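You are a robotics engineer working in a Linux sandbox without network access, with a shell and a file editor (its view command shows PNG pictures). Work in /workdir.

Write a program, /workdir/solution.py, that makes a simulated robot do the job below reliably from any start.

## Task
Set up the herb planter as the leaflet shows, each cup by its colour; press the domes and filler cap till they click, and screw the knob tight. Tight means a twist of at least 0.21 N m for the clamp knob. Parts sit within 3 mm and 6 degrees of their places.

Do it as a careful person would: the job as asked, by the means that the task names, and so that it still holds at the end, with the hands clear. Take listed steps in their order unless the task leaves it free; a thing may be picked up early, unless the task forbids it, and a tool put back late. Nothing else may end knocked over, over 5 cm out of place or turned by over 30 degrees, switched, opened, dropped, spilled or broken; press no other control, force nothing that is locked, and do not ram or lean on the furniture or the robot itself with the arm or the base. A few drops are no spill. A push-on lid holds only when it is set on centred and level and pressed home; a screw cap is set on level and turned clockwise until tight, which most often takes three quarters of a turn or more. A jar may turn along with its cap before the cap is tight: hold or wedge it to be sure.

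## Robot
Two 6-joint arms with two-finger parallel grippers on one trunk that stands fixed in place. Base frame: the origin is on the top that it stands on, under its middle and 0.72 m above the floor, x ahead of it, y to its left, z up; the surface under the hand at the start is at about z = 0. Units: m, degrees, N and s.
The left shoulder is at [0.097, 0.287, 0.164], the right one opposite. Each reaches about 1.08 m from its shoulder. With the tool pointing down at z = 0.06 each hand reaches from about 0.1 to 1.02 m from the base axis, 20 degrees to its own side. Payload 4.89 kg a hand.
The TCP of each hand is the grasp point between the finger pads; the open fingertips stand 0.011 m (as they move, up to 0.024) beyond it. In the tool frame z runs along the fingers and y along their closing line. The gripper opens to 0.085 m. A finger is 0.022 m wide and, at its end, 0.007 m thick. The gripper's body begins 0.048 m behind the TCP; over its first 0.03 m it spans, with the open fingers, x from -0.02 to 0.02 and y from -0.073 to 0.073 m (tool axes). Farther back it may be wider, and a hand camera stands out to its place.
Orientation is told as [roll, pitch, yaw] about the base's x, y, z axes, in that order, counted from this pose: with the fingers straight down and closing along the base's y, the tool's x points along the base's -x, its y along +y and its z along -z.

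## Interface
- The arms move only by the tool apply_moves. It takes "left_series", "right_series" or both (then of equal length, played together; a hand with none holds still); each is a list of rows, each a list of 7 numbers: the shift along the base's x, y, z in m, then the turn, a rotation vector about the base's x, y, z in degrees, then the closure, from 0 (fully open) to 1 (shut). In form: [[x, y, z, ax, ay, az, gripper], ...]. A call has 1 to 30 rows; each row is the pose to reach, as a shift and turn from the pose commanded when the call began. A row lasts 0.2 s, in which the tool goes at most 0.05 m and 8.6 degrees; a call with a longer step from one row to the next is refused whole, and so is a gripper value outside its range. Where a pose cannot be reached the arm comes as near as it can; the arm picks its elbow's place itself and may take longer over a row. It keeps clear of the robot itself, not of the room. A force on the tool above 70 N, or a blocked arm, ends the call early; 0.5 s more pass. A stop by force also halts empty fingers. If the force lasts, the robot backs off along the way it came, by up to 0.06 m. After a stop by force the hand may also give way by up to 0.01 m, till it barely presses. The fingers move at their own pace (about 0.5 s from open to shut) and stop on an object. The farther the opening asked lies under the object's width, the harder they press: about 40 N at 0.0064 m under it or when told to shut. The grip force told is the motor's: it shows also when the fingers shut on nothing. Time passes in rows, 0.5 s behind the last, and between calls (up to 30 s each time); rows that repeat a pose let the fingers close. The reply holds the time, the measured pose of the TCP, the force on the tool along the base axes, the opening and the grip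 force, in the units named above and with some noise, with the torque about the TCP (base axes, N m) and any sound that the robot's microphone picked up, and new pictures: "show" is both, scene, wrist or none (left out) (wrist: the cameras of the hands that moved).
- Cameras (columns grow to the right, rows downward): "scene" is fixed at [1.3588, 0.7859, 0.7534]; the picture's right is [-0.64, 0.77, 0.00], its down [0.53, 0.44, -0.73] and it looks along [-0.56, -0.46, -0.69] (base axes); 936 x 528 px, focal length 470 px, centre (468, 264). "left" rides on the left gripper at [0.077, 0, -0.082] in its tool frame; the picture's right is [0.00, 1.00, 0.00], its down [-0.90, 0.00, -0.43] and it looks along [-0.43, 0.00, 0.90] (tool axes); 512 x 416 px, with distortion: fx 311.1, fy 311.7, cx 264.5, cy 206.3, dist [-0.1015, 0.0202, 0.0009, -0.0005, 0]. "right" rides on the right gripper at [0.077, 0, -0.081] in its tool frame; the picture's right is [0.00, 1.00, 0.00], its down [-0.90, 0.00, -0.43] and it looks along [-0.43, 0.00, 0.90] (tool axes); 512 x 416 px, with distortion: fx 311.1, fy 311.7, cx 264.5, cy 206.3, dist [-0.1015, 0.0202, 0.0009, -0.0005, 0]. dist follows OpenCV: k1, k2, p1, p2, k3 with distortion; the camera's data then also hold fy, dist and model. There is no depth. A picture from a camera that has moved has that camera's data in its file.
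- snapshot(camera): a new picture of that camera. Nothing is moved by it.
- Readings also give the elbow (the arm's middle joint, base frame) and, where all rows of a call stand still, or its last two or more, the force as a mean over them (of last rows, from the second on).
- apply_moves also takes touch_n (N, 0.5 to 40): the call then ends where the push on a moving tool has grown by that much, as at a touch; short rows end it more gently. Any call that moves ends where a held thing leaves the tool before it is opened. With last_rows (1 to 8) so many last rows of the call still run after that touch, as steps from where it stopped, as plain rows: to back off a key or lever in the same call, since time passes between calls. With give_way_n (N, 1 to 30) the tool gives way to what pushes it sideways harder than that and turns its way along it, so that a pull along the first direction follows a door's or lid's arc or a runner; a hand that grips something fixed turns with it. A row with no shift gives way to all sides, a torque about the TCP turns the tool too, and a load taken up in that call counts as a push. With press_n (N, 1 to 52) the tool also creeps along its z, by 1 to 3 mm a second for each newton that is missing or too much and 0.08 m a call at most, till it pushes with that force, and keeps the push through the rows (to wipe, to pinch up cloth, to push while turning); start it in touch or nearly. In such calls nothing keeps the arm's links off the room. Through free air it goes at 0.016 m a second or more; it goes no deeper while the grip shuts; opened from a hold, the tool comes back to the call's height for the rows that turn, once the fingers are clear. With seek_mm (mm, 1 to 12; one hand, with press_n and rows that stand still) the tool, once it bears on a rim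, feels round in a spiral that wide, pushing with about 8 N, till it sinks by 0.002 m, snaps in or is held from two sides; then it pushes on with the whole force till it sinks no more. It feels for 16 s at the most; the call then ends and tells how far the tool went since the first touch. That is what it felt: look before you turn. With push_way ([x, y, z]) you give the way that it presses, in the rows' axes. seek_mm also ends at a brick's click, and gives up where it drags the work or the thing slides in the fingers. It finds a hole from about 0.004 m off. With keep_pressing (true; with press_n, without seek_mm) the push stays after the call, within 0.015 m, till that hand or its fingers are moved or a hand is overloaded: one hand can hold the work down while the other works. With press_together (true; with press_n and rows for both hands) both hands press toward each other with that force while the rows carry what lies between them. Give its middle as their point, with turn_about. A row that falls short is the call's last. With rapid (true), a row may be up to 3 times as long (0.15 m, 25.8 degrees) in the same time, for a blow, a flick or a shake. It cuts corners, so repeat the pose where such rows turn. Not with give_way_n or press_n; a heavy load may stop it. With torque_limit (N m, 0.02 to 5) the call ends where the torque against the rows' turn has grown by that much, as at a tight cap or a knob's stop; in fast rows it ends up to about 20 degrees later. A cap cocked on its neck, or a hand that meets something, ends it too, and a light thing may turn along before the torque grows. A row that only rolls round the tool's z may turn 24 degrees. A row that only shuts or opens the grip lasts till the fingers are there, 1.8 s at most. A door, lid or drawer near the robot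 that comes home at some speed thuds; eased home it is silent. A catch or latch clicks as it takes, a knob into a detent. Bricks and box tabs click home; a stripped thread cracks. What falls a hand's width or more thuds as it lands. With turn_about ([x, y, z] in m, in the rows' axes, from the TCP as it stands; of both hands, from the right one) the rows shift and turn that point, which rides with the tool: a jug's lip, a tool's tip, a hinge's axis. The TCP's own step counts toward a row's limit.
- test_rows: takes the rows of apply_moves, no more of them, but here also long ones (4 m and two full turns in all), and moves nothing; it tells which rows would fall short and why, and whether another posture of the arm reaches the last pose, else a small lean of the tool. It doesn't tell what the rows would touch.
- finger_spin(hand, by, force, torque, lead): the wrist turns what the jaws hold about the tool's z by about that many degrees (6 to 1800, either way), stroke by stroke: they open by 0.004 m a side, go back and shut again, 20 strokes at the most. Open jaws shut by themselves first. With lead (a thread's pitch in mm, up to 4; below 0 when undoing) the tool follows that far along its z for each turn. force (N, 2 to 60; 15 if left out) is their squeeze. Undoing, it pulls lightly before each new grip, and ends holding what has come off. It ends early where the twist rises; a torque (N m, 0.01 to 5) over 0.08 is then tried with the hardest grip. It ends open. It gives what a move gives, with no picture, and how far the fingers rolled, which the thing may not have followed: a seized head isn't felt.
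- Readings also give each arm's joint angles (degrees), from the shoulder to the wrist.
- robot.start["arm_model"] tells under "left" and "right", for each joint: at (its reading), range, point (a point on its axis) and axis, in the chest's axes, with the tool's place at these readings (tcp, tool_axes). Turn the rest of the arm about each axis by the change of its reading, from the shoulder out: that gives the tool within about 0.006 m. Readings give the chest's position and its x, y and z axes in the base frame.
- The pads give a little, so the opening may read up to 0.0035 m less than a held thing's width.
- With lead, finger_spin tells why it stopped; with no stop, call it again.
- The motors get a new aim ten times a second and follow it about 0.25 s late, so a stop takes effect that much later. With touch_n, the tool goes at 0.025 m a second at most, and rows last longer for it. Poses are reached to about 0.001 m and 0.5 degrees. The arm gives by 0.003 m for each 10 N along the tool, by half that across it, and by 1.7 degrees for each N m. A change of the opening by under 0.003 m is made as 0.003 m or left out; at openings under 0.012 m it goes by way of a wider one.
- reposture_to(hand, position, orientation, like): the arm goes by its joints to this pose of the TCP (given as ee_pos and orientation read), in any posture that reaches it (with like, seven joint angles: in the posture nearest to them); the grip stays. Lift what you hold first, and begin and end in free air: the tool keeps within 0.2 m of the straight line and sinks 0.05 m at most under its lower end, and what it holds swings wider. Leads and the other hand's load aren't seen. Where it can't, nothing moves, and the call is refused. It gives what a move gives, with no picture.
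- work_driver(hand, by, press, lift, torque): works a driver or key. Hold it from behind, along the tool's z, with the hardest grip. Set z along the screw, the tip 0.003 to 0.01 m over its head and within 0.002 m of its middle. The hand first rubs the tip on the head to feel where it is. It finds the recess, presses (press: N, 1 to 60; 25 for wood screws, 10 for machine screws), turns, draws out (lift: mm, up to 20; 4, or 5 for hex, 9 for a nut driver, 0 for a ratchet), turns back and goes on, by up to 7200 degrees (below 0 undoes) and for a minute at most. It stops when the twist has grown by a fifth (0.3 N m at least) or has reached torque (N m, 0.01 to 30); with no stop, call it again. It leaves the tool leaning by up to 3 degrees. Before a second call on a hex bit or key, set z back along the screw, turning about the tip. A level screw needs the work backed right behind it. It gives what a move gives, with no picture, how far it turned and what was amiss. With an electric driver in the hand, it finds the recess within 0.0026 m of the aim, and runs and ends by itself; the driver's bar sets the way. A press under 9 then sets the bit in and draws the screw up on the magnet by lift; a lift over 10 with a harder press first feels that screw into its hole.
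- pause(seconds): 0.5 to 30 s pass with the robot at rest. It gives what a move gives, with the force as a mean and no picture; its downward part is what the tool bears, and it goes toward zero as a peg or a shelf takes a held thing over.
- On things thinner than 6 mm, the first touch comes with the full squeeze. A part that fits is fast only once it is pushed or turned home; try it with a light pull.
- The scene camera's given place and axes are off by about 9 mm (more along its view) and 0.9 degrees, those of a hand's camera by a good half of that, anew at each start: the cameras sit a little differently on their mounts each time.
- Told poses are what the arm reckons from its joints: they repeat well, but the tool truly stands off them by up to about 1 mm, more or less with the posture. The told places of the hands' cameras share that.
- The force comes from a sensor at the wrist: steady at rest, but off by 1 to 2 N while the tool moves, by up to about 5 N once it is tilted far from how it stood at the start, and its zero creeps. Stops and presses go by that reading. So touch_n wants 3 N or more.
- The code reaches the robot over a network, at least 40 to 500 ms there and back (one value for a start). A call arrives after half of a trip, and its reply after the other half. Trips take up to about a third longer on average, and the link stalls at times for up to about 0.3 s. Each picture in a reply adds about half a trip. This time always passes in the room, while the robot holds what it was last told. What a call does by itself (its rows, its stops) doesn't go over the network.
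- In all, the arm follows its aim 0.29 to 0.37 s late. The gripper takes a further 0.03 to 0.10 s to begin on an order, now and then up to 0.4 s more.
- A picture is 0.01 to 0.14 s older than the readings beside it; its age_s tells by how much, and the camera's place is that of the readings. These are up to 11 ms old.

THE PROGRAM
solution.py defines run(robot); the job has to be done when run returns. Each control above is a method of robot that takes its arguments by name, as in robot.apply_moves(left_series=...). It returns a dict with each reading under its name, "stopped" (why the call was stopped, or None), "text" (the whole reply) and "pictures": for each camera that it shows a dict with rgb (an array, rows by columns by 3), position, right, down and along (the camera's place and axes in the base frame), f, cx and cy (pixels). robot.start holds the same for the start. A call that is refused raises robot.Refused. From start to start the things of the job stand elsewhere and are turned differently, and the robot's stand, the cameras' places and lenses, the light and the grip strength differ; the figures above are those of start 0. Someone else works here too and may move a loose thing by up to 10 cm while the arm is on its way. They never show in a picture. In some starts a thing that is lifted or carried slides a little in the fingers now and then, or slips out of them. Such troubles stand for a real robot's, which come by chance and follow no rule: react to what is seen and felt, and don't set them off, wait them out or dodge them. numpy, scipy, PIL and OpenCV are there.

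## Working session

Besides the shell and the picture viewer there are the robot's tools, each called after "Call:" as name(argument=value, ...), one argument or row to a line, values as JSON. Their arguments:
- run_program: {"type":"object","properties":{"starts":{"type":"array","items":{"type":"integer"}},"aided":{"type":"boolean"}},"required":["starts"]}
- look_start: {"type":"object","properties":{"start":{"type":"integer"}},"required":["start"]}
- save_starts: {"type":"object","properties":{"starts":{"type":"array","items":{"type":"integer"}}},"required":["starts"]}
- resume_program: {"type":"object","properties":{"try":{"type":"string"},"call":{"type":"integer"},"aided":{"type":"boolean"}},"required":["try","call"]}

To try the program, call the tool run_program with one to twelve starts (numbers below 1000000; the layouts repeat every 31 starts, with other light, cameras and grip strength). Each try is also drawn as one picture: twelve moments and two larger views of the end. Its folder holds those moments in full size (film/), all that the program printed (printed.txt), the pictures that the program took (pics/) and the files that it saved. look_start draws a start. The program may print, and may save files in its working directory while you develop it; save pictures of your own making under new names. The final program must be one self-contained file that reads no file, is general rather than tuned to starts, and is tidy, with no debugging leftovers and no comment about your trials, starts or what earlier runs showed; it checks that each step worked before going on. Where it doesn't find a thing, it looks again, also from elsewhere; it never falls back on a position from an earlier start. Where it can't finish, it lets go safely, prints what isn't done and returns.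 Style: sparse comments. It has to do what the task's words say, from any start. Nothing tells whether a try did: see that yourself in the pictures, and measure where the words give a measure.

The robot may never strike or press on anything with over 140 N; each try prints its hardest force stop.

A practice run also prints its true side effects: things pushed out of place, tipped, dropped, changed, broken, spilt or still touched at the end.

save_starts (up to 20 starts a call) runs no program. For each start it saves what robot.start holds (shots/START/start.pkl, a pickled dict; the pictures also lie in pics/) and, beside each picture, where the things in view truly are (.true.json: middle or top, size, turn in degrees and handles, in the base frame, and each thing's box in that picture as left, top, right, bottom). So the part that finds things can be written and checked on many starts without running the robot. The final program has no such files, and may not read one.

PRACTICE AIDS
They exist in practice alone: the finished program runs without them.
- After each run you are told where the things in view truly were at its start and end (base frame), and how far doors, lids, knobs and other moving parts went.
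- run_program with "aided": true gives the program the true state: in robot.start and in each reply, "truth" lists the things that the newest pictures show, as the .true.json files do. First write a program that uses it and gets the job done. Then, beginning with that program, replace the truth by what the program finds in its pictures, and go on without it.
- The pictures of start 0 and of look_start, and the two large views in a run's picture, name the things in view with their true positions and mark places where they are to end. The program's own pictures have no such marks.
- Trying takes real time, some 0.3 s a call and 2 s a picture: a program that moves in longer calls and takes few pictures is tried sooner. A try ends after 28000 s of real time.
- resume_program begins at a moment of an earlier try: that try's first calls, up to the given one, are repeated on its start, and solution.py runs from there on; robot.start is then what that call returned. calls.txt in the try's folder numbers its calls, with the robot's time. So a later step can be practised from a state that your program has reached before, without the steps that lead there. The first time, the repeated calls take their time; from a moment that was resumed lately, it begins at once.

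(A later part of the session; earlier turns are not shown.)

Call:
run_program(
  starts=[160,191,155,136,137,138,139,140,141,142,143,144],
)

```text
start 160: the program ran to its end; ended at 637 s after 236 calls; force stops 0; side effects: none; picture: runs/018_start160/film.png
truly, at the start (base frame, m): planter tank middle [0.531, 0.311, 0.04], turned 44.0 degrees; water pump middle [0.95, 0.68, 0.029], turned 143.0 degrees; planter deck middle [0.267, 0.088, 0.023], turned -35.0 degrees; purple pod cup middle [0.852, 0.488, 0.036], turned 45.0 degrees; seed pellet middle [0.787, 0.368, 0.039], turned -15.0 degrees; yellow pod cup middle [0.695, 0.283, 0.028], turned -39.0 degrees; seed pellet middle [0.859, 0.388, 0.039], turned 45.0 degrees; orange pod cup middle [0.899, 0.535, 0.036], turned 45.0 degrees; seed pellet middle [0.906, 0.435, 0.039], turned 45.0 degrees; blue pod cup middle [0.805, 0.442, 0.036], turned 45.0 degrees; seed pellet middle [0.945, 0.297, 0.031], turned 0.0 degrees; level stick middle [0.974, 0.334, 0.012], turned 173.0 degrees; lamp post middle [0.471, 0.051, 0.108], turned 47.0 degrees; grow lamp middle [0.486, -0.075, 0.022], turned 42.0 degrees; clear dome middle [0.834, 0.258, 0.024], turned -60.0 degrees; clear dome middle [0.75, 0.235, 0.018], turned 153.0 degrees
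truly, at the end (base frame, m): planter tank middle [0.532, 0.31, 0.04], turned 44.0 degrees; water pump middle [0.512, 0.291, 0.035], turned 44.0 degrees; planter deck middle [0.543, 0.298, 0.087], turned 44.0 degrees; purple pod cup middle [0.852, 0.488, 0.036], turned 45.0 degrees; seed pellet middle [0.787, 0.368, 0.039], turned -15.0 degrees; yellow pod cup middle [0.695, 0.283, 0.028], turned -39.0 degrees; seed pellet middle [0.859, 0.388, 0.039], turned 45.0 degrees; orange pod cup middle [0.899, 0.535, 0.036], turned 45.0 degrees; seed pellet middle [0.906, 0.435, 0.039], turned 45.0 degrees; blue pod cup middle [0.805, 0.442, 0.036], turned 45.0 degrees; seed pellet middle [0.945, 0.297, 0.031], turned 0.0 degrees; level stick middle [0.974, 0.334, 0.012], turned 173.0 degrees; lamp post middle [0.485, 0.36, 0.12], turned 134.0 degrees; grow lamp middle [0.519, 0.324, 0.198], turned 43.0 degrees; clear dome middle [0.834, 0.258, 0.024], turned -60.0 degrees; clear dome middle [0.75, 0.235, 0.018], turned 153.0 degrees
Done.

start 191: the program ran to its end; ended at 688 s after 242 calls; force stops 0; side effects: none; picture: runs/018_start191/film.png
truly, at the start (base frame, m): planter tank middle [0.531, 0.311, 0.04], turned 44.0 degrees; water pump middle [0.95, 0.68, 0.029], turned 143.0 degrees; planter deck middle [0.267, 0.088, 0.023], turned -35.0 degrees; purple pod cup middle [0.852, 0.488, 0.036], turned 45.0 degrees; seed pellet middle [0.787, 0.368, 0.039], turned -15.0 degrees; yellow pod cup middle [0.695, 0.283, 0.028], turned -39.0 degrees; seed pellet middle [0.859, 0.388, 0.039], turned 45.0 degrees; orange pod cup middle [0.899, 0.535, 0.036], turned 45.0 degrees; seed pellet middle [0.906, 0.435, 0.039], turned 45.0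 degrees; blue pod cup middle [0.805, 0.442, 0.036], turned 45.0 degrees; seed pellet middle [0.945, 0.297, 0.031], turned 0.0 degrees; level stick middle [0.974, 0.334, 0.012], turned 173.0 degrees; lamp post middle [0.471, 0.051, 0.108], turned 47.0 degrees; grow lamp middle [0.486, -0.075, 0.022], turned 42.0 degrees; clear dome middle [0.834, 0.258, 0.024], turned -60.0 degrees; clear dome middle [0.75, 0.235, 0.018], turned 153.0 degrees
truly, at the end (base frame, m): planter tank middle [0.529, 0.312, 0.04], turned 43.0 degrees; planter deck middle [0.541, 0.3, 0.087], turned 43.0 degrees; purple pod cup middle [0.852, 0.488, 0.036], turned 45.0 degrees; seed pellet middle [0.787, 0.368, 0.039], turned -15.0 degrees; yellow pod cup middle [0.695, 0.283, 0.028], turned -39.0 degrees; seed pellet middle [0.859, 0.388, 0.039], turned 45.0 degrees; orange pod cup middle [0.899, 0.535, 0.036], turned 45.0 degrees; seed pellet middle [0.906, 0.435, 0.039], turned 45.0 degrees; blue pod cup middle [0.805, 0.442, 0.036], turned 45.0 degrees; seed pellet middle [0.945, 0.297, 0.031], turned 0.0 degrees; level stick middle [0.974, 0.334, 0.012], turned 173.0 degrees; lamp post middle [0.482, 0.362, 0.12], turned 43.0 degrees; grow lamp middle [0.514, 0.326, 0.198], turned 42.0 degrees; clear dome middle [0.833, 0.258, 0.024], turned -60.0 degrees; clear dome middle [0.75, 0.235, 0.018], turned 153.0 degrees; clear dome middle [1.021, 0.492, 0.022], turned -44.0 degrees
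Done.

start 155: the program ran to its end; ended at 616 s after 209 calls; force stops 0; side effects: none; picture: runs/018_start155/film.png
truly, at the start (base frame, m): planter tank middle [0.583, 0.348, 0.04], turned 46.0 degrees; water pump middle [1.01, 0.69, 0.029], turned -10.0 degrees; planter deck middle [0.365, 0.098, 0.023], turned 52.0 degrees; purple pod cup middle [0.888, 0.524, 0.036], turned 45.0 degrees; seed pellet middle [0.893, 0.307, 0.039], turned 89.0 degrees; yellow pod cup middle [0.782, 0.444, 0.036], turned -34.0 degrees; seed pellet middle [0.895, 0.423, 0.039], turned 45.0 degrees; orange pod cup middle [1.055, 0.546, 0.018], turned -41.0 degrees; seed pellet middle [0.941, 0.47, 0.039], turned 45.0 degrees; blue pod cup middle [0.841, 0.477, 0.036], turned 45.0 degrees; seed pellet middle [0.884, 0.243, 0.031], turned -64.0 degrees; level stick middle [0.876, 0.707, 0.007], turned -39.0 degrees; lamp post middle [0.502, 0.103, 0.108], turned 52.0 degrees; grow lamp middle [0.471, -0.01, 0.017], turned 52.0 degrees; clear dome middle [0.801, 0.313, 0.018], turned 103.0 degrees; clear dome middle [1.128, 0.564, 0.018], turned -163.0 degrees
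truly, at the end (base frame, m): planter tank middle [0.581, 0.347, 0.04], turned 45.0 degrees; planter deck middle [0.593, 0.336, 0.087], turned 45.0 degrees; purple pod cup middle [0.888, 0.524, 0.036], turned 45.0 degrees; seed pellet middle [0.893, 0.307, 0.039], turned 89.0 degrees; yellow pod cup middle [0.782, 0.444, 0.036], turned -34.0 degrees; seed pellet middle [0.895, 0.423, 0.039], turned 45.0 degrees; orange pod cup middle [1.055, 0.546, 0.018], turned -41.0 degrees; seed pellet middle [0.941, 0.47, 0.039], turned 45.0 degrees; blue pod cup middle [0.841, 0.477, 0.036], turned 45.0 degrees; seed pellet middle [0.884, 0.243, 0.031], turned -64.0 degrees; level stick middle [0.876, 0.707, 0.007], turned -39.0 degrees; lamp post middle [0.532, 0.395, 0.12], turned 135.0 degrees; grow lamp middle [0.567, 0.361, 0.198], turned 44.0 degrees; clear dome middle [0.801, 0.313, 0.018], turned 103.0 degrees; clear dome middle [1.128, 0.564, 0.018], turned -163.0 degrees; clear dome middle [0.711, 0.134, 0.018], turned 83.0 degrees
Done.

start 136: the program ran to its end; ended at 851 s after 412 calls; force stops 0; side effects: none; picture: runs/018_start136/film.png
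truly, at the start (base frame, m): planter tank middle [0.524, 0.337, 0.04], turned -121.0 degrees; water pump middle [0.682, 0.447, 0.037], turned 56.0 degrees; planter deck middle [0.259, 0.14, 0.022], turned -57.0 degrees; purple pod cup middle [0.817, 0.524, 0.036], turned 45.0 degrees; seed pellet middle [0.988, 0.581, 0.031], turned -136.0 degrees; yellow pod cup middle [0.742, 0.313, 0.028], turned -53.0 degrees; seed pellet middle [0.824, 0.423, 0.039], turned 45.0 degrees; orange pod cup middle [0.863, 0.57, 0.036], turned 45.0 degrees; seed pellet middle [0.871, 0.47, 0.039], turned 45.0 degrees; blue pod cup middle [0.77, 0.477, 0.036], turned 45.0 degrees; seed pellet middle [0.944, 0.669, 0.031], turned -38.0 degrees; level stick middle [0.62, 0.545, 0.007], turned 103.0 degrees; lamp post middle [0.477, 0.082, 0.108], turned 44.0 degrees; grow lamp middle [0.39, -0.059, 0.017], turned -126.0 degrees; clear dome middle [0.689, 0.147, 0.018], turned -162.0 degrees; clear dome middle [0.813, 0.237, 0.018], turned 96.0 degrees
truly, at the end (base frame, m): planter tank middle [0.527, 0.334, 0.04], turned -122.0 degrees; planter deck middle [0.513, 0.344, 0.087], turned -122.0 degrees; purple pod cup middle [0.817, 0.524, 0.036], turned 45.0 degrees; seed pellet middle [0.988, 0.581, 0.031], turned -136.0 degrees; yellow pod cup middle [0.742, 0.313, 0.028], turned -53.0 degrees; seed pellet middle [0.824, 0.423, 0.039], turned 45.0 degrees; orange pod cup middle [0.863, 0.57, 0.036], turned 45.0 degrees; seed pellet middle [0.871, 0.47, 0.039], turned 45.0 degrees; blue pod cup middle [0.77, 0.477, 0.036], turned 45.0 degrees; seed pellet middle [0.944, 0.669, 0.031], turned -38.0 degrees; level stick middle [0.62, 0.545, 0.007], turned 103.0 degrees; lamp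 post middle [0.586, 0.298, 0.12], turned 58.0 degrees; grow lamp middle [0.544, 0.324, 0.198], turned -123.0 degrees; clear dome middle [0.689, 0.147, 0.018], turned -162.0 degrees; clear dome middle [0.813, 0.237, 0.018], turned 96.0 degrees; clear dome middle [0.949, 0.381, 0.025], turned 140.0 degrees
Done.

start 137: the program ran to its end; ended at 600 s after 185 calls; force stops 0; side effects: none; picture: runs/018_start137/film.png
truly, at the start (base frame, m): planter tank middle [0.566, 0.345, 0.04], turned 37.0 degrees; water pump middle [0.598, 0.126, 0.029], turned -36.0 degrees; planter deck middle [0.339, 0.039, 0.023], turned 55.0 degrees; purple pod cup middle [0.888, 0.524, 0.036], turned 45.0 degrees; seed pellet middle [0.689, 0.183, 0.031], turned -68.0 degrees; yellow pod cup middle [0.667, 0.678, 0.028], turned 23.0 degrees; seed pellet middle [0.895, 0.423, 0.039], turned 45.0 degrees; orange pod cup middle [0.929, 0.607, 0.036], turned 41.0 degrees; seed pellet middle [0.941, 0.47, 0.039], turned 45.0 degrees; blue pod cup middle [0.841, 0.477, 0.036], turned 45.0 degrees; seed pellet middle [1.105, 0.472, 0.031], turned 116.0 degrees; level stick middle [0.723, 0.314, 0.007], turned 134.0 degrees; lamp post middle [0.497, 0.076, 0.108], turned 54.0 degrees; grow lamp middle [0.471, -0.038, 0.017], turned 54.0 degrees; clear dome middle [0.997, 0.656, 0.018], turned 30.0 degrees; clear dome middle [0.779, 0.261, 0.018], turned 29.0 degrees
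truly, at the end (base frame, m): planter tank middle [0.565, 0.346, 0.04], turned 37.0 degrees; planter deck middle [0.577, 0.332, 0.087], turned 37.0 degrees; purple pod cup middle [0.888, 0.524, 0.036], turned 45.0 degrees; seed pellet middle [0.689, 0.183, 0.031], turned -68.0 degrees; yellow pod cup middle [0.667, 0.678, 0.028], turned 23.0 degrees; seed pellet middle [0.895, 0.423, 0.039], turned 45.0 degrees; orange pod cup middle [0.929, 0.607, 0.036], turned 41.0 degrees; seed pellet middle [0.941, 0.47, 0.039], turned 45.0 degrees; blue pod cup middle [0.841, 0.477, 0.036], turned 45.0 degrees; seed pellet middle [1.105, 0.472, 0.031], turned 116.0 degrees; level stick middle [0.723, 0.314, 0.007], turned 134.0 degrees; lamp post middle [0.523, 0.401, 0.12], turned 127.0 degrees; grow lamp middle [0.551, 0.361, 0.198], turned 35.0 degrees; clear dome middle [0.997, 0.656, 0.018], turned 30.0 degrees; clear dome middle [0.779, 0.261, 0.018], turned 29.0 degrees; clear dome middle [0.991, 0.421, 0.026], turned 45.0 degrees
Done.

start 138: the program ran to its end; ended at 552 s after 203 calls; force stops 0; side effects: none; picture: runs/018_start138/film.png
truly, at the start (base frame, m): planter tank middle [0.492, 0.42, 0.04], turned 45.0 degrees; water pump middle [0.514, 0.233, 0.029], turned 34.0 degrees; planter deck middle [0.242, 0.155, 0.023], turned -167.0 degrees; purple pod cup middle [0.817, 0.595, 0.036], turned 45.0 degrees; seed pellet middle [0.721, 0.366, 0.031], turned 32.0 degrees; yellow pod cup middle [0.673, 0.438, 0.018], turned -54.0 degrees; seed pellet middle [0.824, 0.494, 0.039], turned 45.0 degrees; orange pod cup middle [0.639, 0.778, 0.028], turned 148.0 degrees; seed pellet middle [0.871, 0.541, 0.039], turned 45.0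 degrees; blue pod cup middle [0.77, 0.548, 0.036], turned 45.0 degrees; seed pellet middle [0.992, 0.507, 0.039], turned -23.0 degrees; level stick middle [0.679, 0.337, 0.007], turned 140.0 degrees; lamp post middle [0.453, 0.149, 0.108], turned 47.0 degrees; grow lamp middle [0.412, 0.039, 0.017], turned 47.0 degrees; clear dome middle [0.668, 0.713, 0.018], turned 145.0 degrees; clear dome middle [1.004, 0.603, 0.018], turned 9.0 degrees
truly, at the end (base frame, m): planter tank middle [0.495, 0.418, 0.04], turned 45.0 degrees; water pump middle [0.475, 0.399, 0.035], turned 45.0 degrees; planter deck middle [0.506, 0.406, 0.087], turned 45.0 degrees; purple pod cup middle [0.817, 0.595, 0.036], turned 45.0 degrees; seed pellet middle [0.721, 0.366, 0.031], turned 32.0 degrees; yellow pod cup middle [0.673, 0.438, 0.018], turned -53.0 degrees; seed pellet middle [0.824, 0.494, 0.039], turned 45.0 degrees; orange pod cup middle [0.639, 0.778, 0.028], turned 148.0 degrees; seed pellet middle [0.871, 0.541, 0.039], turned 45.0 degrees; blue pod cup middle [0.77, 0.548, 0.036], turned 45.0 degrees; seed pellet middle [0.992, 0.507, 0.039], turned -23.0 degrees; level stick middle [0.679, 0.337, 0.007], turned 140.0 degrees; lamp post middle [0.446, 0.466, 0.12], turned 45.0 degrees; grow lamp middle [0.48, 0.431, 0.198], turned 44.0 degrees; clear dome middle [0.668, 0.713, 0.018], turned 145.0 degrees; clear dome middle [1.004, 0.603, 0.018], turned 9.0 degrees
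Done.

start 139: the program ran to its end; ended at 573 s after 184 calls; force stops 0; side effects: none; picture: runs/018_start139/film.png
truly, at the start (base frame, m): planter tank middle [0.492, 0.33, 0.04], turned 45.0 degrees; water pump middle [0.583, 0.545, 0.029], turned 96.0 degrees; planter deck middle [0.272, 0.088, 0.023], turned -125.0 degrees; purple pod cup middle [0.817, 0.524, 0.036], turned 45.0 degrees; seed pellet middle [0.946, 0.614, 0.031], turned -158.0 degrees; yellow pod cup middle [0.723, 0.43, 0.036], turned 45.0 degrees; seed pellet middle [0.824, 0.423, 0.039], turned 45.0 degrees; orange pod cup middle [0.804, 0.714, 0.028], turned 124.0 degrees; seed pellet middle [0.871, 0.47, 0.039], turned 45.0 degrees; blue pod cup middle [0.77, 0.477, 0.036], turned 45.0 degrees; seed pellet middle [0.644, 0.282, 0.031], turned -158.0 degrees; level stick middle [0.83, 0.625, 0.015], turned 128.0 degrees; lamp post middle [0.423, 0.08, 0.108], turned 53.0 degrees; grow lamp middle [0.394, -0.033, 0.017], turned 53.0 degrees; clear dome middle [0.577, 0.201, 0.018], turned -143.0 degrees; clear dome middle [0.691, 0.174, 0.018], turned 79.0 degrees
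truly, at the end (base frame, m): planter tank middle [0.49, 0.332, 0.04], turned 45.0 degrees; planter deck middle [0.502, 0.32, 0.087], turned 45.0 degrees; purple pod cup middle [0.817, 0.524, 0.036], turned 45.0 degrees; seed pellet middle [0.946, 0.614, 0.031], turned -158.0 degrees; yellow pod cup middle [0.723, 0.43, 0.036], turned 45.0 degrees; seed pellet middle [0.824, 0.423, 0.039], turned 45.0 degrees; orange pod cup middle [0.804, 0.714, 0.028], turned 124.0 degrees; seed pellet middle [0.871, 0.47, 0.039], turned 45.0 degrees; blue pod cup middle [0.77, 0.477, 0.036], turned 45.0 degrees; seed pellet middle [0.644, 0.282, 0.031], turned -158.0 degrees; level stick middle [0.83, 0.625, 0.015], turned 128.0 degrees; lamp post middle [0.442, 0.381, 0.12], turned 45.0 degrees; grow lamp middle [0.475, 0.346, 0.198], turned 44.0 degrees; clear dome middle [0.577, 0.201, 0.018], turned -143.0 degrees; clear dome middle [0.691, 0.174, 0.018], turned 79.0 degrees; clear dome middle [0.717, 0.301, 0.018], turned -28.0 degrees
Done.

start 140: the program ran to its end; ended at 778 s after 332 calls; force stops 0; side effects: none; picture: runs/018_start140/film.png
truly, at the start (base frame, m): planter tank middle [0.576, 0.416, 0.04], turned 46.0 degrees; water pump middle [0.749, 0.644, 0.033], turned 114.0 degrees; planter deck middle [0.381, 0.189, 0.023], turned 34.0 degrees; purple pod cup middle [0.888, 0.594, 0.036], turned 45.0 degrees; seed pellet middle [0.853, 0.287, 0.031], turned -44.0 degrees; yellow pod cup middle [0.697, 0.739, 0.028], turned -162.0 degrees; seed pellet middle [0.895, 0.494, 0.039], turned 45.0 degrees; orange pod cup middle [0.778, 0.846, 0.028], turned 13.0 degrees; seed pellet middle [0.941, 0.541, 0.039], turned 45.0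 degrees; blue pod cup middle [0.841, 0.548, 0.036], turned 45.0 degrees; seed pellet middle [0.72, 0.53, 0.039], turned 170.0 degrees; level stick middle [0.667, 0.563, 0.007], turned -122.0 degrees; lamp post middle [0.512, 0.15, 0.108], turned 34.0 degrees; grow lamp middle [0.448, 0.052, 0.017], turned 34.0 degrees; clear dome middle [0.786, 0.465, 0.026], turned 78.0 degrees; clear dome middle [0.67, 0.293, 0.018], turned 131.0 degrees
truly, at the end (base frame, m): planter tank middle [0.574, 0.414, 0.04], turned 47.0 degrees; planter deck middle [0.586, 0.403, 0.087], turned 47.0 degrees; purple pod cup middle [0.888, 0.594, 0.036], turned 45.0 degrees; seed pellet middle [0.853, 0.287, 0.031], turned -44.0 degrees; yellow pod cup middle [0.697, 0.739, 0.028], turned -162.0 degrees; seed pellet middle [0.895, 0.494, 0.039], turned 45.0 degrees; orange pod cup middle [0.778, 0.846, 0.028], turned 13.0 degrees; seed pellet middle [0.941, 0.541, 0.039], turned 45.0 degrees; blue pod cup middle [0.841, 0.548, 0.036], turned 45.0 degrees; seed pellet middle [0.72, 0.53, 0.039], turned 170.0 degrees; level stick middle [0.667, 0.563, 0.007], turned -122.0 degrees; lamp post middle [0.524, 0.461, 0.12], turned 47.0 degrees; grow lamp middle [0.559, 0.428, 0.198], turned 46.0 degrees; clear dome middle [0.786, 0.465, 0.026], turned 78.0 degrees; clear dome middle [0.67, 0.293, 0.018], turned 131.0 degrees; clear dome middle [1.039, 0.524, 0.026], turned -60.0 degrees
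Done.

start 141: the program ran to its end; ended at 463 s after 150 calls; force stops 0; side effects: none; picture: runs/018_start141/film.png
truly, at the start (base frame, m): planter tank middle [0.545, 0.304, 0.04], turned 45.0 degrees; water pump middle [0.677, 0.211, 0.029], turned -105.0 degrees; planter deck middle [0.259, 0.077, 0.023], turned 164.0 degrees; purple pod cup middle [0.852, 0.488, 0.036], turned 45.0 degrees; seed pellet middle [1.029, 0.561, 0.031], turned 129.0 degrees; yellow pod cup middle [0.685, 0.392, 0.029], turned -80.0 degrees; seed pellet middle [0.859, 0.388, 0.039], turned 45.0 degrees; orange pod cup middle [0.958, 0.572, 0.019], turned -16.0 degrees; seed pellet middle [0.906, 0.435, 0.039], turned 45.0 degrees; blue pod cup middle [0.805, 0.442, 0.036], turned 45.0 degrees; seed pellet middle [0.732, 0.715, 0.031], turned 75.0 degrees; level stick middle [0.734, 0.45, 0.015], turned 148.0 degrees; lamp post middle [0.473, 0.057, 0.108], turned 50.0 degrees; grow lamp middle [0.438, -0.055, 0.017], turned 50.0 degrees; clear dome middle [0.664, 0.117, 0.018], turned 73.0 degrees; clear dome middle [0.938, 0.358, 0.026], turned 42.0 degrees
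truly, at the end (base frame, m): planter tank middle [0.545, 0.304, 0.04], turned 45.0 degrees; planter deck middle [0.557, 0.293, 0.087], turned 45.0 degrees; purple pod cup middle [0.852, 0.488, 0.036], turned 45.0 degrees; seed pellet middle [1.029, 0.561, 0.031], turned 129.0 degrees; yellow pod cup middle [0.685, 0.392, 0.029], turned -81.0 degrees; seed pellet middle [0.859, 0.388, 0.039], turned 45.0 degrees; orange pod cup middle [0.958, 0.572, 0.019], turned -16.0 degrees; seed pellet middle [0.906, 0.435, 0.039], turned 45.0 degrees; blue pod cup middle [0.806, 0.442, 0.036], turned 45.0 degrees; seed pellet middle [0.732, 0.715, 0.031], turned 75.0 degrees; level stick middle [0.734, 0.45, 0.015], turned 148.0 degrees; lamp post middle [0.497, 0.352, 0.12], turned 45.0 degrees; grow lamp middle [0.53, 0.317, 0.198], turned 43.0 degrees; clear dome middle [0.664, 0.117, 0.018], turned 73.0 degrees; clear dome middle [0.938, 0.358, 0.026], turned 42.0 degrees; clear dome middle [0.757, 0.235, 0.018], turned 113.0 degrees
Done.

start 142: the program ran to its end; ended at 506 s after 174 calls; force stops 0; side effects: none; picture: runs/018_start142/film.png
truly, at the start (base frame, m): planter tank middle [0.562, 0.352, 0.04], turned 47.0 degrees; water pump middle [1.041, 0.667, 0.029], turned -143.0 degrees; planter deck middle [0.399, 0.101, 0.023], turned -120.0 degrees; purple pod cup middle [0.888, 0.524, 0.036], turned 45.0 degrees; seed pellet middle [0.834, 0.282, 0.031], turned 134.0 degrees; yellow pod cup middle [0.723, 0.471, 0.036], turned -160.0 degrees; seed pellet middle [0.895, 0.423, 0.039], turned 45.0 degrees; orange pod cup middle [0.819, 0.665, 0.018], turned -135.0 degrees; seed pellet middle [0.941, 0.47, 0.039], turned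 45.0 degrees; blue pod cup middle [0.841, 0.477, 0.036], turned 45.0 degrees; seed pellet middle [0.886, 0.783, 0.031], turned 147.0 degrees; level stick middle [0.745, 0.273, 0.007], turned -35.0 degrees; lamp post middle [0.552, 0.075, 0.108], turned 45.0 degrees; grow lamp middle [0.508, -0.034, 0.017], turned 45.0 degrees; clear dome middle [0.694, 0.112, 0.018], turned -28.0 degrees; clear dome middle [0.767, 0.356, 0.018], turned -173.0 degrees
truly, at the end (base frame, m): planter tank middle [0.565, 0.351, 0.04], turned 46.0 degrees; planter deck middle [0.577, 0.339, 0.087], turned 47.0 degrees; purple pod cup middle [0.888, 0.524, 0.036], turned 45.0 degrees; seed pellet middle [0.834, 0.282, 0.031], turned 134.0 degrees; yellow pod cup middle [0.723, 0.471, 0.036], turned -160.0 degrees; seed pellet middle [0.895, 0.423, 0.039], turned 45.0 degrees; orange pod cup middle [0.819, 0.665, 0.018], turned -135.0 degrees; seed pellet middle [0.941, 0.47, 0.039], turned 45.0 degrees; blue pod cup middle [0.841, 0.477, 0.036], turned 45.0 degrees; seed pellet middle [0.886, 0.783, 0.031], turned 147.0 degrees; level stick middle [0.745, 0.273, 0.007], turned -35.0 degrees; lamp post middle [0.516, 0.399, 0.12], turned 46.0 degrees; grow lamp middle [0.551, 0.365, 0.198], turned 45.0 degrees; clear dome middle [0.694, 0.112, 0.018], turned -28.0 degrees; clear dome middle [0.767, 0.356, 0.018], turned -173.0 degrees; clear dome middle [1.011, 0.361, 0.023], turned -176.0 degrees
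Done.

start 143: the program ran to its end; ended at 696 s after 271 calls; force stops 0; side effects: none; picture: runs/018_start143/film.png
truly, at the start (base frame, m): planter tank middle [0.574, 0.356, 0.04], turned 48.0 degrees; water pump middle [0.927, 0.267, 0.033], turned -83.0 degrees; planter deck middle [0.305, 0.131, 0.023], turned -51.0 degrees; purple pod cup middle [0.888, 0.524, 0.036], turned 45.0 degrees; seed pellet middle [0.66, 0.212, 0.031], turned 121.0 degrees; yellow pod cup middle [0.695, 0.551, 0.018], turned 54.0 degrees; seed pellet middle [0.895, 0.423, 0.039], turned 45.0 degrees; orange pod cup middle [0.719, 0.767, 0.028], turned 70.0 degrees; seed pellet middle [0.941, 0.47, 0.039], turned 45.0 degrees; blue pod cup middle [0.833, 0.451, 0.036], turned -135.0 degrees; seed pellet middle [1.067, 0.398, 0.031], turned 140.0 degrees; level stick middle [0.742, 0.395, 0.007], turned 53.0 degrees; lamp post middle [0.527, 0.07, 0.108], turned 36.0 degrees; grow lamp middle [0.674, 0.08, 0.013], turned 45.0 degrees; clear dome middle [0.707, 0.254, 0.018], turned 8.0 degrees; clear dome middle [1.124, 0.568, 0.018], turned -139.0 degrees
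truly, at the end (base frame, m): planter tank middle [0.562, 0.354, 0.04], turned 45.0 degrees; water pump middle [0.542, 0.336, 0.035], turned 45.0 degrees; planter deck middle [0.574, 0.342, 0.087], turned 45.0 degrees; purple pod cup middle [0.888, 0.524, 0.036], turned 45.0 degrees; seed pellet middle [0.66, 0.212, 0.031], turned 121.0 degrees; yellow pod cup middle [0.695, 0.551, 0.018], turned 54.0 degrees; seed pellet middle [0.895, 0.423, 0.039], turned 45.0 degrees; orange pod cup middle [0.719, 0.767, 0.028], turned 70.0 degrees; seed pellet middle [0.941, 0.47, 0.039], turned 45.0 degrees; blue pod cup middle [0.833, 0.451, 0.036], turned -135.0 degrees; seed pellet middle [1.067, 0.398, 0.031], turned 140.0 degrees; level stick middle [0.743, 0.395, 0.007], turned 51.0 degrees; lamp post middle [0.514, 0.403, 0.12], turned 45.0 degrees; grow lamp middle [0.548, 0.368, 0.198], turned 45.0 degrees; clear dome middle [0.707, 0.254, 0.018], turned 8.0 degrees; clear dome middle [1.124, 0.568, 0.018], turned -139.0 degrees
Done.

start 144: the program ran to its end; ended at 532 s after 177 calls; force stops 0; side effects: none; picture: runs/018_start144/film.png
truly, at the start (base frame, m): planter tank middle [0.587, 0.359, 0.04], turned 42.0 degrees; water pump middle [0.775, 0.59, 0.034], turned -68.0 degrees; planter deck middle [0.335, 0.096, 0.023], turned 56.0 degrees; purple pod cup middle [0.888, 0.524, 0.036], turned 45.0 degrees; seed pellet middle [0.669, 0.241, 0.031], turned -48.0 degrees; yellow pod cup middle [0.808, 0.318, 0.028], turned 45.0 degrees; seed pellet middle [0.895, 0.423, 0.039], turned 45.0 degrees; orange pod cup middle [0.97, 0.566, 0.036], turned 44.0 degrees; seed pellet middle [0.941, 0.47, 0.039], turned 45.0 degrees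; blue pod cup middle [0.841, 0.477, 0.036], turned 45.0 degrees; seed pellet middle [1.109, 0.542, 0.031], turned -42.0 degrees; level stick middle [0.809, 0.626, 0.007], turned -27.0 degrees; lamp post middle [0.471, 0.11, 0.108], turned 56.0 degrees; grow lamp middle [0.449, -0.005, 0.017], turned 56.0 degrees; clear dome middle [0.809, 0.2, 0.018], turned 150.0 degrees; clear dome middle [0.671, 0.171, 0.018], turned -135.0 degrees
truly, at the end (base frame, m): planter tank middle [0.586, 0.359, 0.04], turned 42.0 degrees; planter deck middle [0.598, 0.347, 0.087], turned 42.0 degrees; purple pod cup middle [0.888, 0.524, 0.036], turned 45.0 degrees; seed pellet middle [0.669, 0.241, 0.031], turned -48.0 degrees; yellow pod cup middle [0.808, 0.318, 0.028], turned 45.0 degrees; seed pellet middle [0.895, 0.423, 0.039], turned 45.0 degrees; orange pod cup middle [0.97, 0.566, 0.036], turned 44.0 degrees; seed pellet middle [0.941, 0.47, 0.039], turned 45.0 degrees; blue pod cup middle [0.841, 0.477, 0.036], turned 45.0 degrees; seed pellet middle [1.109, 0.542, 0.031], turned -42.0 degrees; level stick middle [0.809, 0.626, 0.007], turned -27.0 degrees; lamp post middle [0.541, 0.41, 0.12], turned 42.0 degrees; grow lamp middle [0.574, 0.374, 0.198], turned 42.0 degrees; clear dome middle [0.809, 0.2, 0.018], turned 150.0 degrees; clear dome middle [0.671, 0.171, 0.018], turned -135.0 degrees; clear dome middle [0.876, 0.652, 0.026], turned 149.0 degrees
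Done.
```

```bash
cd /workdir; for p in deck post knob; do echo "=== $p"; for d in runs/018_start*; do s=${d##*start}; echo "$s n=$(grep -c "down $p" $d/log.txt) $(grep -B3 -A1 -m1 "down $p" $d/log.txt | grep "inject\|down\|seek" | cut -d' ' -f3- | sed -e 's/\(down [a-z]* left [-0-9.]* \[[^]]*\]\).*/\1/' -e 's/\(seek left [-0-9.]* \[[^]]*\]\) \[[^]]*\] \[[^]]*\]/\1/' | cut -c1-190 | tr '\n' '|')"; done; done
```

```text
=== deck
136 n=1 inject [-1.5 -1.3  0. ] 0.15|down deck left 8.2 [-1.2 -0.9]|seek left 0.2 [-0.3 -0.8] the left tool went since the first touch: [0.0012, 0.0005, -0.008] stopped in row 2 (left hand): it sank and bears again, or is held from two sides; the commanded p|
137 n=1 inject [-1.2 -1.6  0. ] -0.3|down deck left 5.7 [-1.5 -1.4]|seek left -2.1 [0.4 1. ] the left tool went since the first touch: [0.0014, 0.0018, -0.006]|
138 n=1 inject [1.9 0.6 0. ] 0.15|down deck left 8.3 [2.2 0.5]|seek left -0.6 [ 1.8 -3. ] the left tool went since the first touch: [-0.0006, -0.0041, -0.0089] stopped in row 2 (left hand): it sank and bears again, or is held from two sides; the command|
139 n=1 inject [-1.9 -0.7  0. ] -0.3|down deck left 7.7 [-2.1 -0.8]|seek left -0.9 [-1.5  1.5] the left tool went since the first touch: [-0.0001, 0.0031, -0.0085] stopped in row 2 (left hand): it sank and bears again, or is held from two sides; the commande|
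140 n=1 inject [2.  0.4 0. ] 0.0|down deck left 8.6 [2.1 0.4]|seek left -0.3 [-3.4 -0.7] the left tool went since the first touch: [-0.005, -0.0018, -0.0085] stopped in row 2 (left hand): it sank and bears again, or is held from two sides; the commande|
141 n=1 inject [ 1.8 -0.9  0. ] 0.0|down deck left 7.4 [ 1.3 -1.2]|seek left -0.6 [0.4 0.3] the left tool went since the first touch: [-0.0013, 0.0012, -0.0067] stopped in row 2 (left hand): it sank and bears again, or is held from two sides; the commanded |
142 n=1 inject [-1.8  0.8  0. ] 0.0|down deck left 8.8 [-2.2  0.6]|seek left -0.3 [ 0.9 -0.8] the left tool went since the first touch: [0.0023, -0.0008, -0.0082] stopped in row 2 (left hand): it sank and bears again, or is held from two sides; the commande|
143 n=1 inject [2.  0.1 0. ] 0.15|down deck left 8.3 [1.9 0.2]|seek left 0.1 [-0. -1.] the left tool went since the first touch: [-0.0019, -0.0012, -0.008] stopped in row 2 (left hand): it sank and bears again, or is held from two sides; the commanded p|
144 n=1 inject [ 0.4 -1.9  0. ] 0.15|down deck left 8.0 [ 1.  -1.9]|seek left -0.0 [-0.2  0.8] the left tool went since the first touch: [-0.0006, 0.0019, -0.0072] stopped in row 2 (left hand): it sank and bears again, or is held from two sides; the commande|
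155 n=1 inject [-1.9 -0.5  0. ] 0.0|down deck left 8.3 [-1.9 -0.2]|seek left -1.7 [-2.1  0.4] the left tool went since the first touch: [-0.0005, 0.0002, -0.0057]|
160 n=1 inject [-0.3 -2.   0. ] -0.3|down deck left 7.8 [-0.  -2.1]|seek left -0.5 [-2.   0.4] the left tool went since the first touch: [-0.0012, 0.002, -0.0085] stopped in row 2 (left hand): it sank and bears again, or is held from two sides; the commanded|
191 n=1 inject [ 1.9 -0.7  0. ] -0.3|down deck left 8.8 [ 1.7 -0.6]|seek left -0.4 [-1.1 -1.5] the left tool went since the first touch: [-0.0036, -0.0004, -0.0088] stopped in row 2 (left hand): it sank and bears again, or is held from two sides; the command|
=== post
136 n=1 inject [-1. -2.  0.] 0.0|down post left 40.5 [-0.9 -1.8]|seek left 0.4 [0.4 0.9] the left tool went since the first touch: [0.0014, 0.0017, -0.0399] stopped in row 2 (left hand): it sank and bears again, or is held from two sides; the commanded po|
137 n=1 inject [-1.2 -1.9  0. ] -0.0|down post left 0.6 [-0.  -1.5]|
138 n=1 inject [-1.6 -1.5  0. ] 0.0|down post left 40.5 [-1.7 -1.4]|seek left 0.7 [1.3 0.4] the left tool went since the first touch: [0.0032, 0.0015, -0.04] stopped in row 2 (left hand): it sank and bears again, or is held from two sides; the commanded pose|
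139 n=1 inject [-2.2 -0.1  0. ] -0.0|down post left 40.0 [-2.9 -0.7]|seek left 0.1 [0.3 1.1] the left tool went since the first touch: [0.003, -0.0006, -0.0399] stopped in row 2 (left hand): it sank and bears again, or is held from two sides; the commanded po|
140 n=1 inject [2.2 0.1 0. ] -0.0|down post left 40.4 [2.5 1.2]|seek left 0.5 [ 1.1 -0. ] the left tool went since the first touch: [-0.0012, -0.0017, -0.0399] stopped in row 2 (left hand): it sank and bears again, or is held from two sides; the commande|
141 n=1 inject [-2.  -0.9  0. ] 0.0|down post left 40.1 [-1.7 -1.9]|seek left -0.1 [0.2 0.1] the left tool went since the first touch: [0.0021, 0.001, -0.0399] stopped in row 2 (left hand): it sank and bears again, or is held from two sides; the commanded po|
142 n=1 inject [2.  0.9 0. ] -0.0|down post left 0.3 [1.4 0.9]|
143 n=1 inject [-2.1 -0.6  0. ] 0.0|down post left 35.6 [-1.1 -0.2]|seek left 0.5 [-6.1  1.6] the left tool went since the first touch: [-0.0033, 0.0038, 0.0]|
144 n=1 inject [ 1.6 -1.6  0. ] 0.0|down post left 39.8 [ 1.6 -0.8]|seek left 0.3 [-0.8 -0.8] the left tool went since the first touch: [-0.0016, -0.0014, -0.0397] stopped in row 2 (left hand): it sank and bears again, or is held from two sides; the commande|
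155 n=1 inject [-2.1  0.6  0. ] 0.0|down post left 40.2 [-2.   1.1]|seek left 0.2 [ 0.3 -1. ] the left tool went since the first touch: [0.002, -0.0008, -0.04] stopped in row 2 (left hand): it sank and bears again, or is held from two sides; the commanded po|
160 n=1 inject [-1.2 -1.9  0. ] -0.0|down post left 40.4 [-1.  -1.7]|seek left 0.2 [ 0.8 -0.4] the left tool went since the first touch: [0.0021, 0.0016, -0.04] stopped in row 2 (left hand): it sank and bears again, or is held from two sides; the commanded po|
191 n=1 inject [ 2.2 -0.3  0. ] 0.0|down post left 40.0 [ 1.6 -0.9]|seek left 0.0 [-0.1  0.4] the left tool went since the first touch: [-0.0016, 0.0019, -0.0399] stopped in row 2 (left hand): it sank and bears again, or is held from two sides; the commanded|
=== knob
136 n=5 inject [-1.6 -1.5  0. ] 0.0|down knob left 12.1 [-1.7 -1.3]|seek left 11.9 [-0.7 -2.1] the left tool went since the first touch: [0.0009, -0.0007, -0.0001]|
137 n=1 inject [-0.3  2.2  0. ] 0.0|down knob left 8.0 [-0.2  2.5]|
138 n=12 inject [-1.2 -1.9  0. ] -0.0|down knob left 12.4 [-1.3 -1.3]|seek left 12.3 [-0.9 -2. ] the left tool went since the first touch: [0.0003, -0.0011, -0.0002]|
139 n=6 inject [2.2 0.3 0. ] 0.0|down knob left 12.2 [ 2.8 -0.3]|seek left 11.8 [ 3.  -0.9] the left tool went since the first touch: [0.0008, -0.0007, -0.0001]|
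140 n=6 inject [2. 1. 0.] -0.0|down knob left 12.0 [2.  1.2]|seek left 12.0 [3.1 0.1] the left tool went since the first touch: [0.0007, -0.001, -0.0001]|
141 n=1 inject [-1.3 -1.8  0. ] 0.0|down knob left 6.9 [-1.2 -1.5]|
142 n=1 inject [-0.2  2.2  0. ] -0.0|down knob left 12.4 [0.4 2.4]|seek left 7.5 [ 4.6 -1.4] the left tool went since the first touch: [0.0044, -0.0039, -0.0049]|
143 n=1 inject [-2.1 -0.7  0. ] -0.0|down knob left 11.4 [-2.1 -1.1]|seek left 6.5 [-0.2  1.8] the left tool went since the first touch: [0.0019, 0.0032, -0.0047]|
144 n=1 inject [-2.1 -0.7  0. ] 0.0|down knob left 12.0 [-2.4  0.2]|seek left 7.3 [-3.2 -0.1] the left tool went since the first touch: [-0.0005, 0.0003, -0.0047]|
155 n=1 inject [2.  0.9 0. ] -0.0|down knob left 7.6 [1.1 0.2]|
160 n=1 inject [1.8 1.3 0. ] -0.0|down knob left 12.1 [1.2 1.2]|seek left 7.1 [5.2 0.4] the left tool went since the first touch: [0.0045, -0.0008, -0.0049]|
191 n=1 inject [-2.2  0.2  0. ] 0.0|down knob left 12.0 [-2.9  0.1]|seek left 7.4 [-0.4  6.4] the left tool went since the first touch: [0.0023, 0.0069, -0.0045]|
```

```bash
cd /workdir && grep "leaflet\|make_way\|restore\|MISHAP\|blocked" runs/018*/log.txt | sed 's/runs.018_start//; s/.log.txt//' | cut -c1-170
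```

```text
136:188 339s MISHAP advance Mishap the lamp doesn't go in
136:258 436s MISHAP advance Mishap the lamp doesn't go in
136:338 544s MISHAP advance Mishap the lamp doesn't go in
137:39 106s MISHAP advance Slip the pump slipped out
140:40 99s MISHAP advance Mishap the pump has slid in the fingers
140:132 237s MISHAP advance Mishap the pump doesn't go in
140:135 241s MISHAP advance Mishap the pump has slid in the fingers
140:138 249s MISHAP advance Mishap the pump has swung in the fingers
140:247 467s MISHAP advance Slip the lamp slipped out
143:123 221s MISHAP advance Mishap the pump doesn't go in
143:210 398s MISHAP advance Mishap the planter isn't where it was
155:32 80s MISHAP advance NoWay 
155:33 82s make_way leaflet
155:33 82s leaflet_goals ['pump'] [(-1, array([49.5, 49.5, -0. ])), (-1, array([70.7, 70.7,  0. ])), (-1, array([100.,  -0.,   0.]))]
155:33 82s move_leaflet 0 [49.5 49.5 -0. ]
155:37 94s leaflet True [ 2.9 -1.7 -0. ] -0.04204322860896781 0.6716917040809589
155:40 103s leaflet grip 0.0027 [ 0.3 -0.3  0. ] [ 0.  0. -0.]
155:41 106s leaflet carried 0.0027 [ 1.6 -0.1 -3.1] [ 0.1  0.3 -0.1]
155:48 116s leaflet True [-1.2 -0.1 -0. ] -0.00345012052440552 0.743028290667261
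155:191 576s restore 70 0.0
155:191 576s move_leaflet 0 [-48.7 -50.4   0. ]
155:195 582s leaflet True [0.1 0.5 0. ] 0.003565723342525473 0.8305442393521302
155:199 595s leaflet grip 0.0027 [-0.4 -0.2 -1. ] [-0.   0.1 -0.1]
155:200 598s leaflet carried 0.0027 [ 0.6 -0.3 -3.9] [ 0.1  0.2 -0. ]
155:207 608s leaflet True [ 0.4 -0.6 -0. ] -0.006627932100698786 0.7624879857884842
155:207 608s restore 1 0.0
160:32 79s MISHAP advance NoWay 
160:33 81s make_way leaflet
160:33 81s leaflet_goals ['pump'] [(-1, array([28.3, 28.3, -0. ])), (-1, array([40., -0., -0.])), (-1, array([49.5, 49.5, -0. ]))]
160:33 81s move_leaflet -0.016 [28.3 28.3 -0. ]
160:37 95s leaflet True [ 2.1 -0.6 -0. ] -0.2011734692373821 0.7508353614245818
160:40 103s leaflet grip 0.0027 [-0.7  3.3 -0.9] [-0.3  0.   0.2]
160:41 106s leaflet carried 0.0027 [-0.6  2.7 -3.6] [-0.2  0.1  0.2]
160:48 115s leaflet True [20.2 24.6 -0. ] -0.4104111974428122 0.8167106080301293
160:190 562s restore 68 0.4
160:190 562s move_leaflet 0 [-35.7 -31.5   0. ]
160:194 567s leaflet True [ 4.8 19.  -0. ] 5.95697001593004 0.7964999396320838
160:197 576s leaflet grip 0.0027 [-0.2  3.2 -0.7] [-0.4  0.   0.1]
160:198 578s leaflet carried 0.0027 [ 5.7 11.9 -2.1] [-0.2  0.1 -0. ]
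160:205 588s leaflet True [ 5.2  7.6 -0. ] -0.9998142120668732 0.7465696977189387
160:205 588s restore 35 1.0
160:205 588s move_leaflet 0 [-9.  -1.8  0. ]
160:209 593s leaflet True [0.6 0.6 0. ] -0.01876158210294676 0.7944241268098821
160:212 599s leaflet grip 0.0033 [-1.1  4.1 -0.9] [-0.5 -0.1  0.2]
160:213 601s leaflet carried 0.0027 [ 4.2 11.3 -2.7] [-0.3  0.1 -0.1]
160:220 611s leaflet True [ 5.2  8.7 -0. ] -0.8482189581092001 0.7749106183330897
160:220 611s restore 35 0.8
160:220 611s move_leaflet 0 [-9.8 -2.6  0. ]
160:224 615s leaflet True [0.2 0.4 0. ] 0.01669094246642544 0.788109761506682
160:227 621s leaflet grip 0.0027 [-0.1  4.4 -0.9] [-0.4  0.1  0.2]
160:228 623s leaflet carried 0.0027 [ 5.1 11.3 -2.5] [-0.2  0.1 -0. ]
160:235 633s leaflet True [ 4.8  9.5 -0. ] -0.9828483440801818 0.793912619055639
191:32 84s MISHAP advance NoWay 
191:33 89s make_way leaflet
191:33 89s leaflet_goals ['pump'] [(-1, array([28.3, 28.3,  0. ])), (-1, array([40., -0.,  0.])), (-1, array([49.5, 49.5, -0. ]))]
191:33 89s move_leaflet -0.016 [28.3 28.3  0. ]
191:37 103s leaflet True [ 2.1 -1.  -0. ] 0.015686033146579348 0.7051592008189188
191:40 112s leaflet grip 0.0028 [-0.7 -1.6 -0.6] [ 0.1 -0.1  0. ]
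191:41 115s leaflet carried 0.0032 [-0.2 -1.9 -3.3] [0.2 0.1 0. ]
191:48 125s leaflet True [21.4 23.4 -0. ] -0.3432943469516445 0.7646538788012588
191:196 606s restore 67 0.3
191:196 606s move_leaflet 0 [-35.8 -30.   -0. ]
191:200 612s leaflet True [-0.2 -0.1 -0. ] -0.035138675858597423 0.7756571035794514
191:203 620s leaflet grip 0.0028 [-1.1 -0.2 -0.3] [ 0.  -0.1  0.1]
191:204 622s leaflet carried 0.0028 [ 3.1  6.5 -1.8] [ 0.1  0.1 -0.2]
191:211 633s leaflet True [ 3.4  6.2 -0. ] -1.4196767368142247 0.7304012078638559
191:211 633s restore 33 1.4
191:211 633s move_leaflet 0 [-6.7 -2.1  0. ]
191:215 639s leaflet True [0.4 0.5 0. ] 0.029452613656125948 0.7556796370156434
191:218 646s leaflet grip 0.0028 [-0.6 -0.3 -0.8] [ 0.  -0.   0.1]
191:219 648s leaflet carried 0.0028 [ 3.8  5.3 -3.3] [ 0.2  0.1 -0.3]
191:226 659s leaflet True [ 4.5  8.4 -0. ] -0.7007456767947744 0.7425829574027124
191:226 659s restore 34 0.7
191:226 659s move_leaflet 0 [-9.1 -2.9  0. ]
191:230 664s leaflet True [-0.1 -0.1  0. ] -0.005003882480039579 0.7502801014606787
191:233 672s leaflet grip 0.0028 [-1.2 -0.9 -0.6] [-0.  -0.   0.1]
191:234 673s leaflet carried 0.0028 [ 3.1  3.7 -3.5] [ 0.2  0.1 -0.2]
191:241 684s leaflet True [ 3.7  7.7 -0. ] -0.9582526645182767 0.7548065100218033
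```

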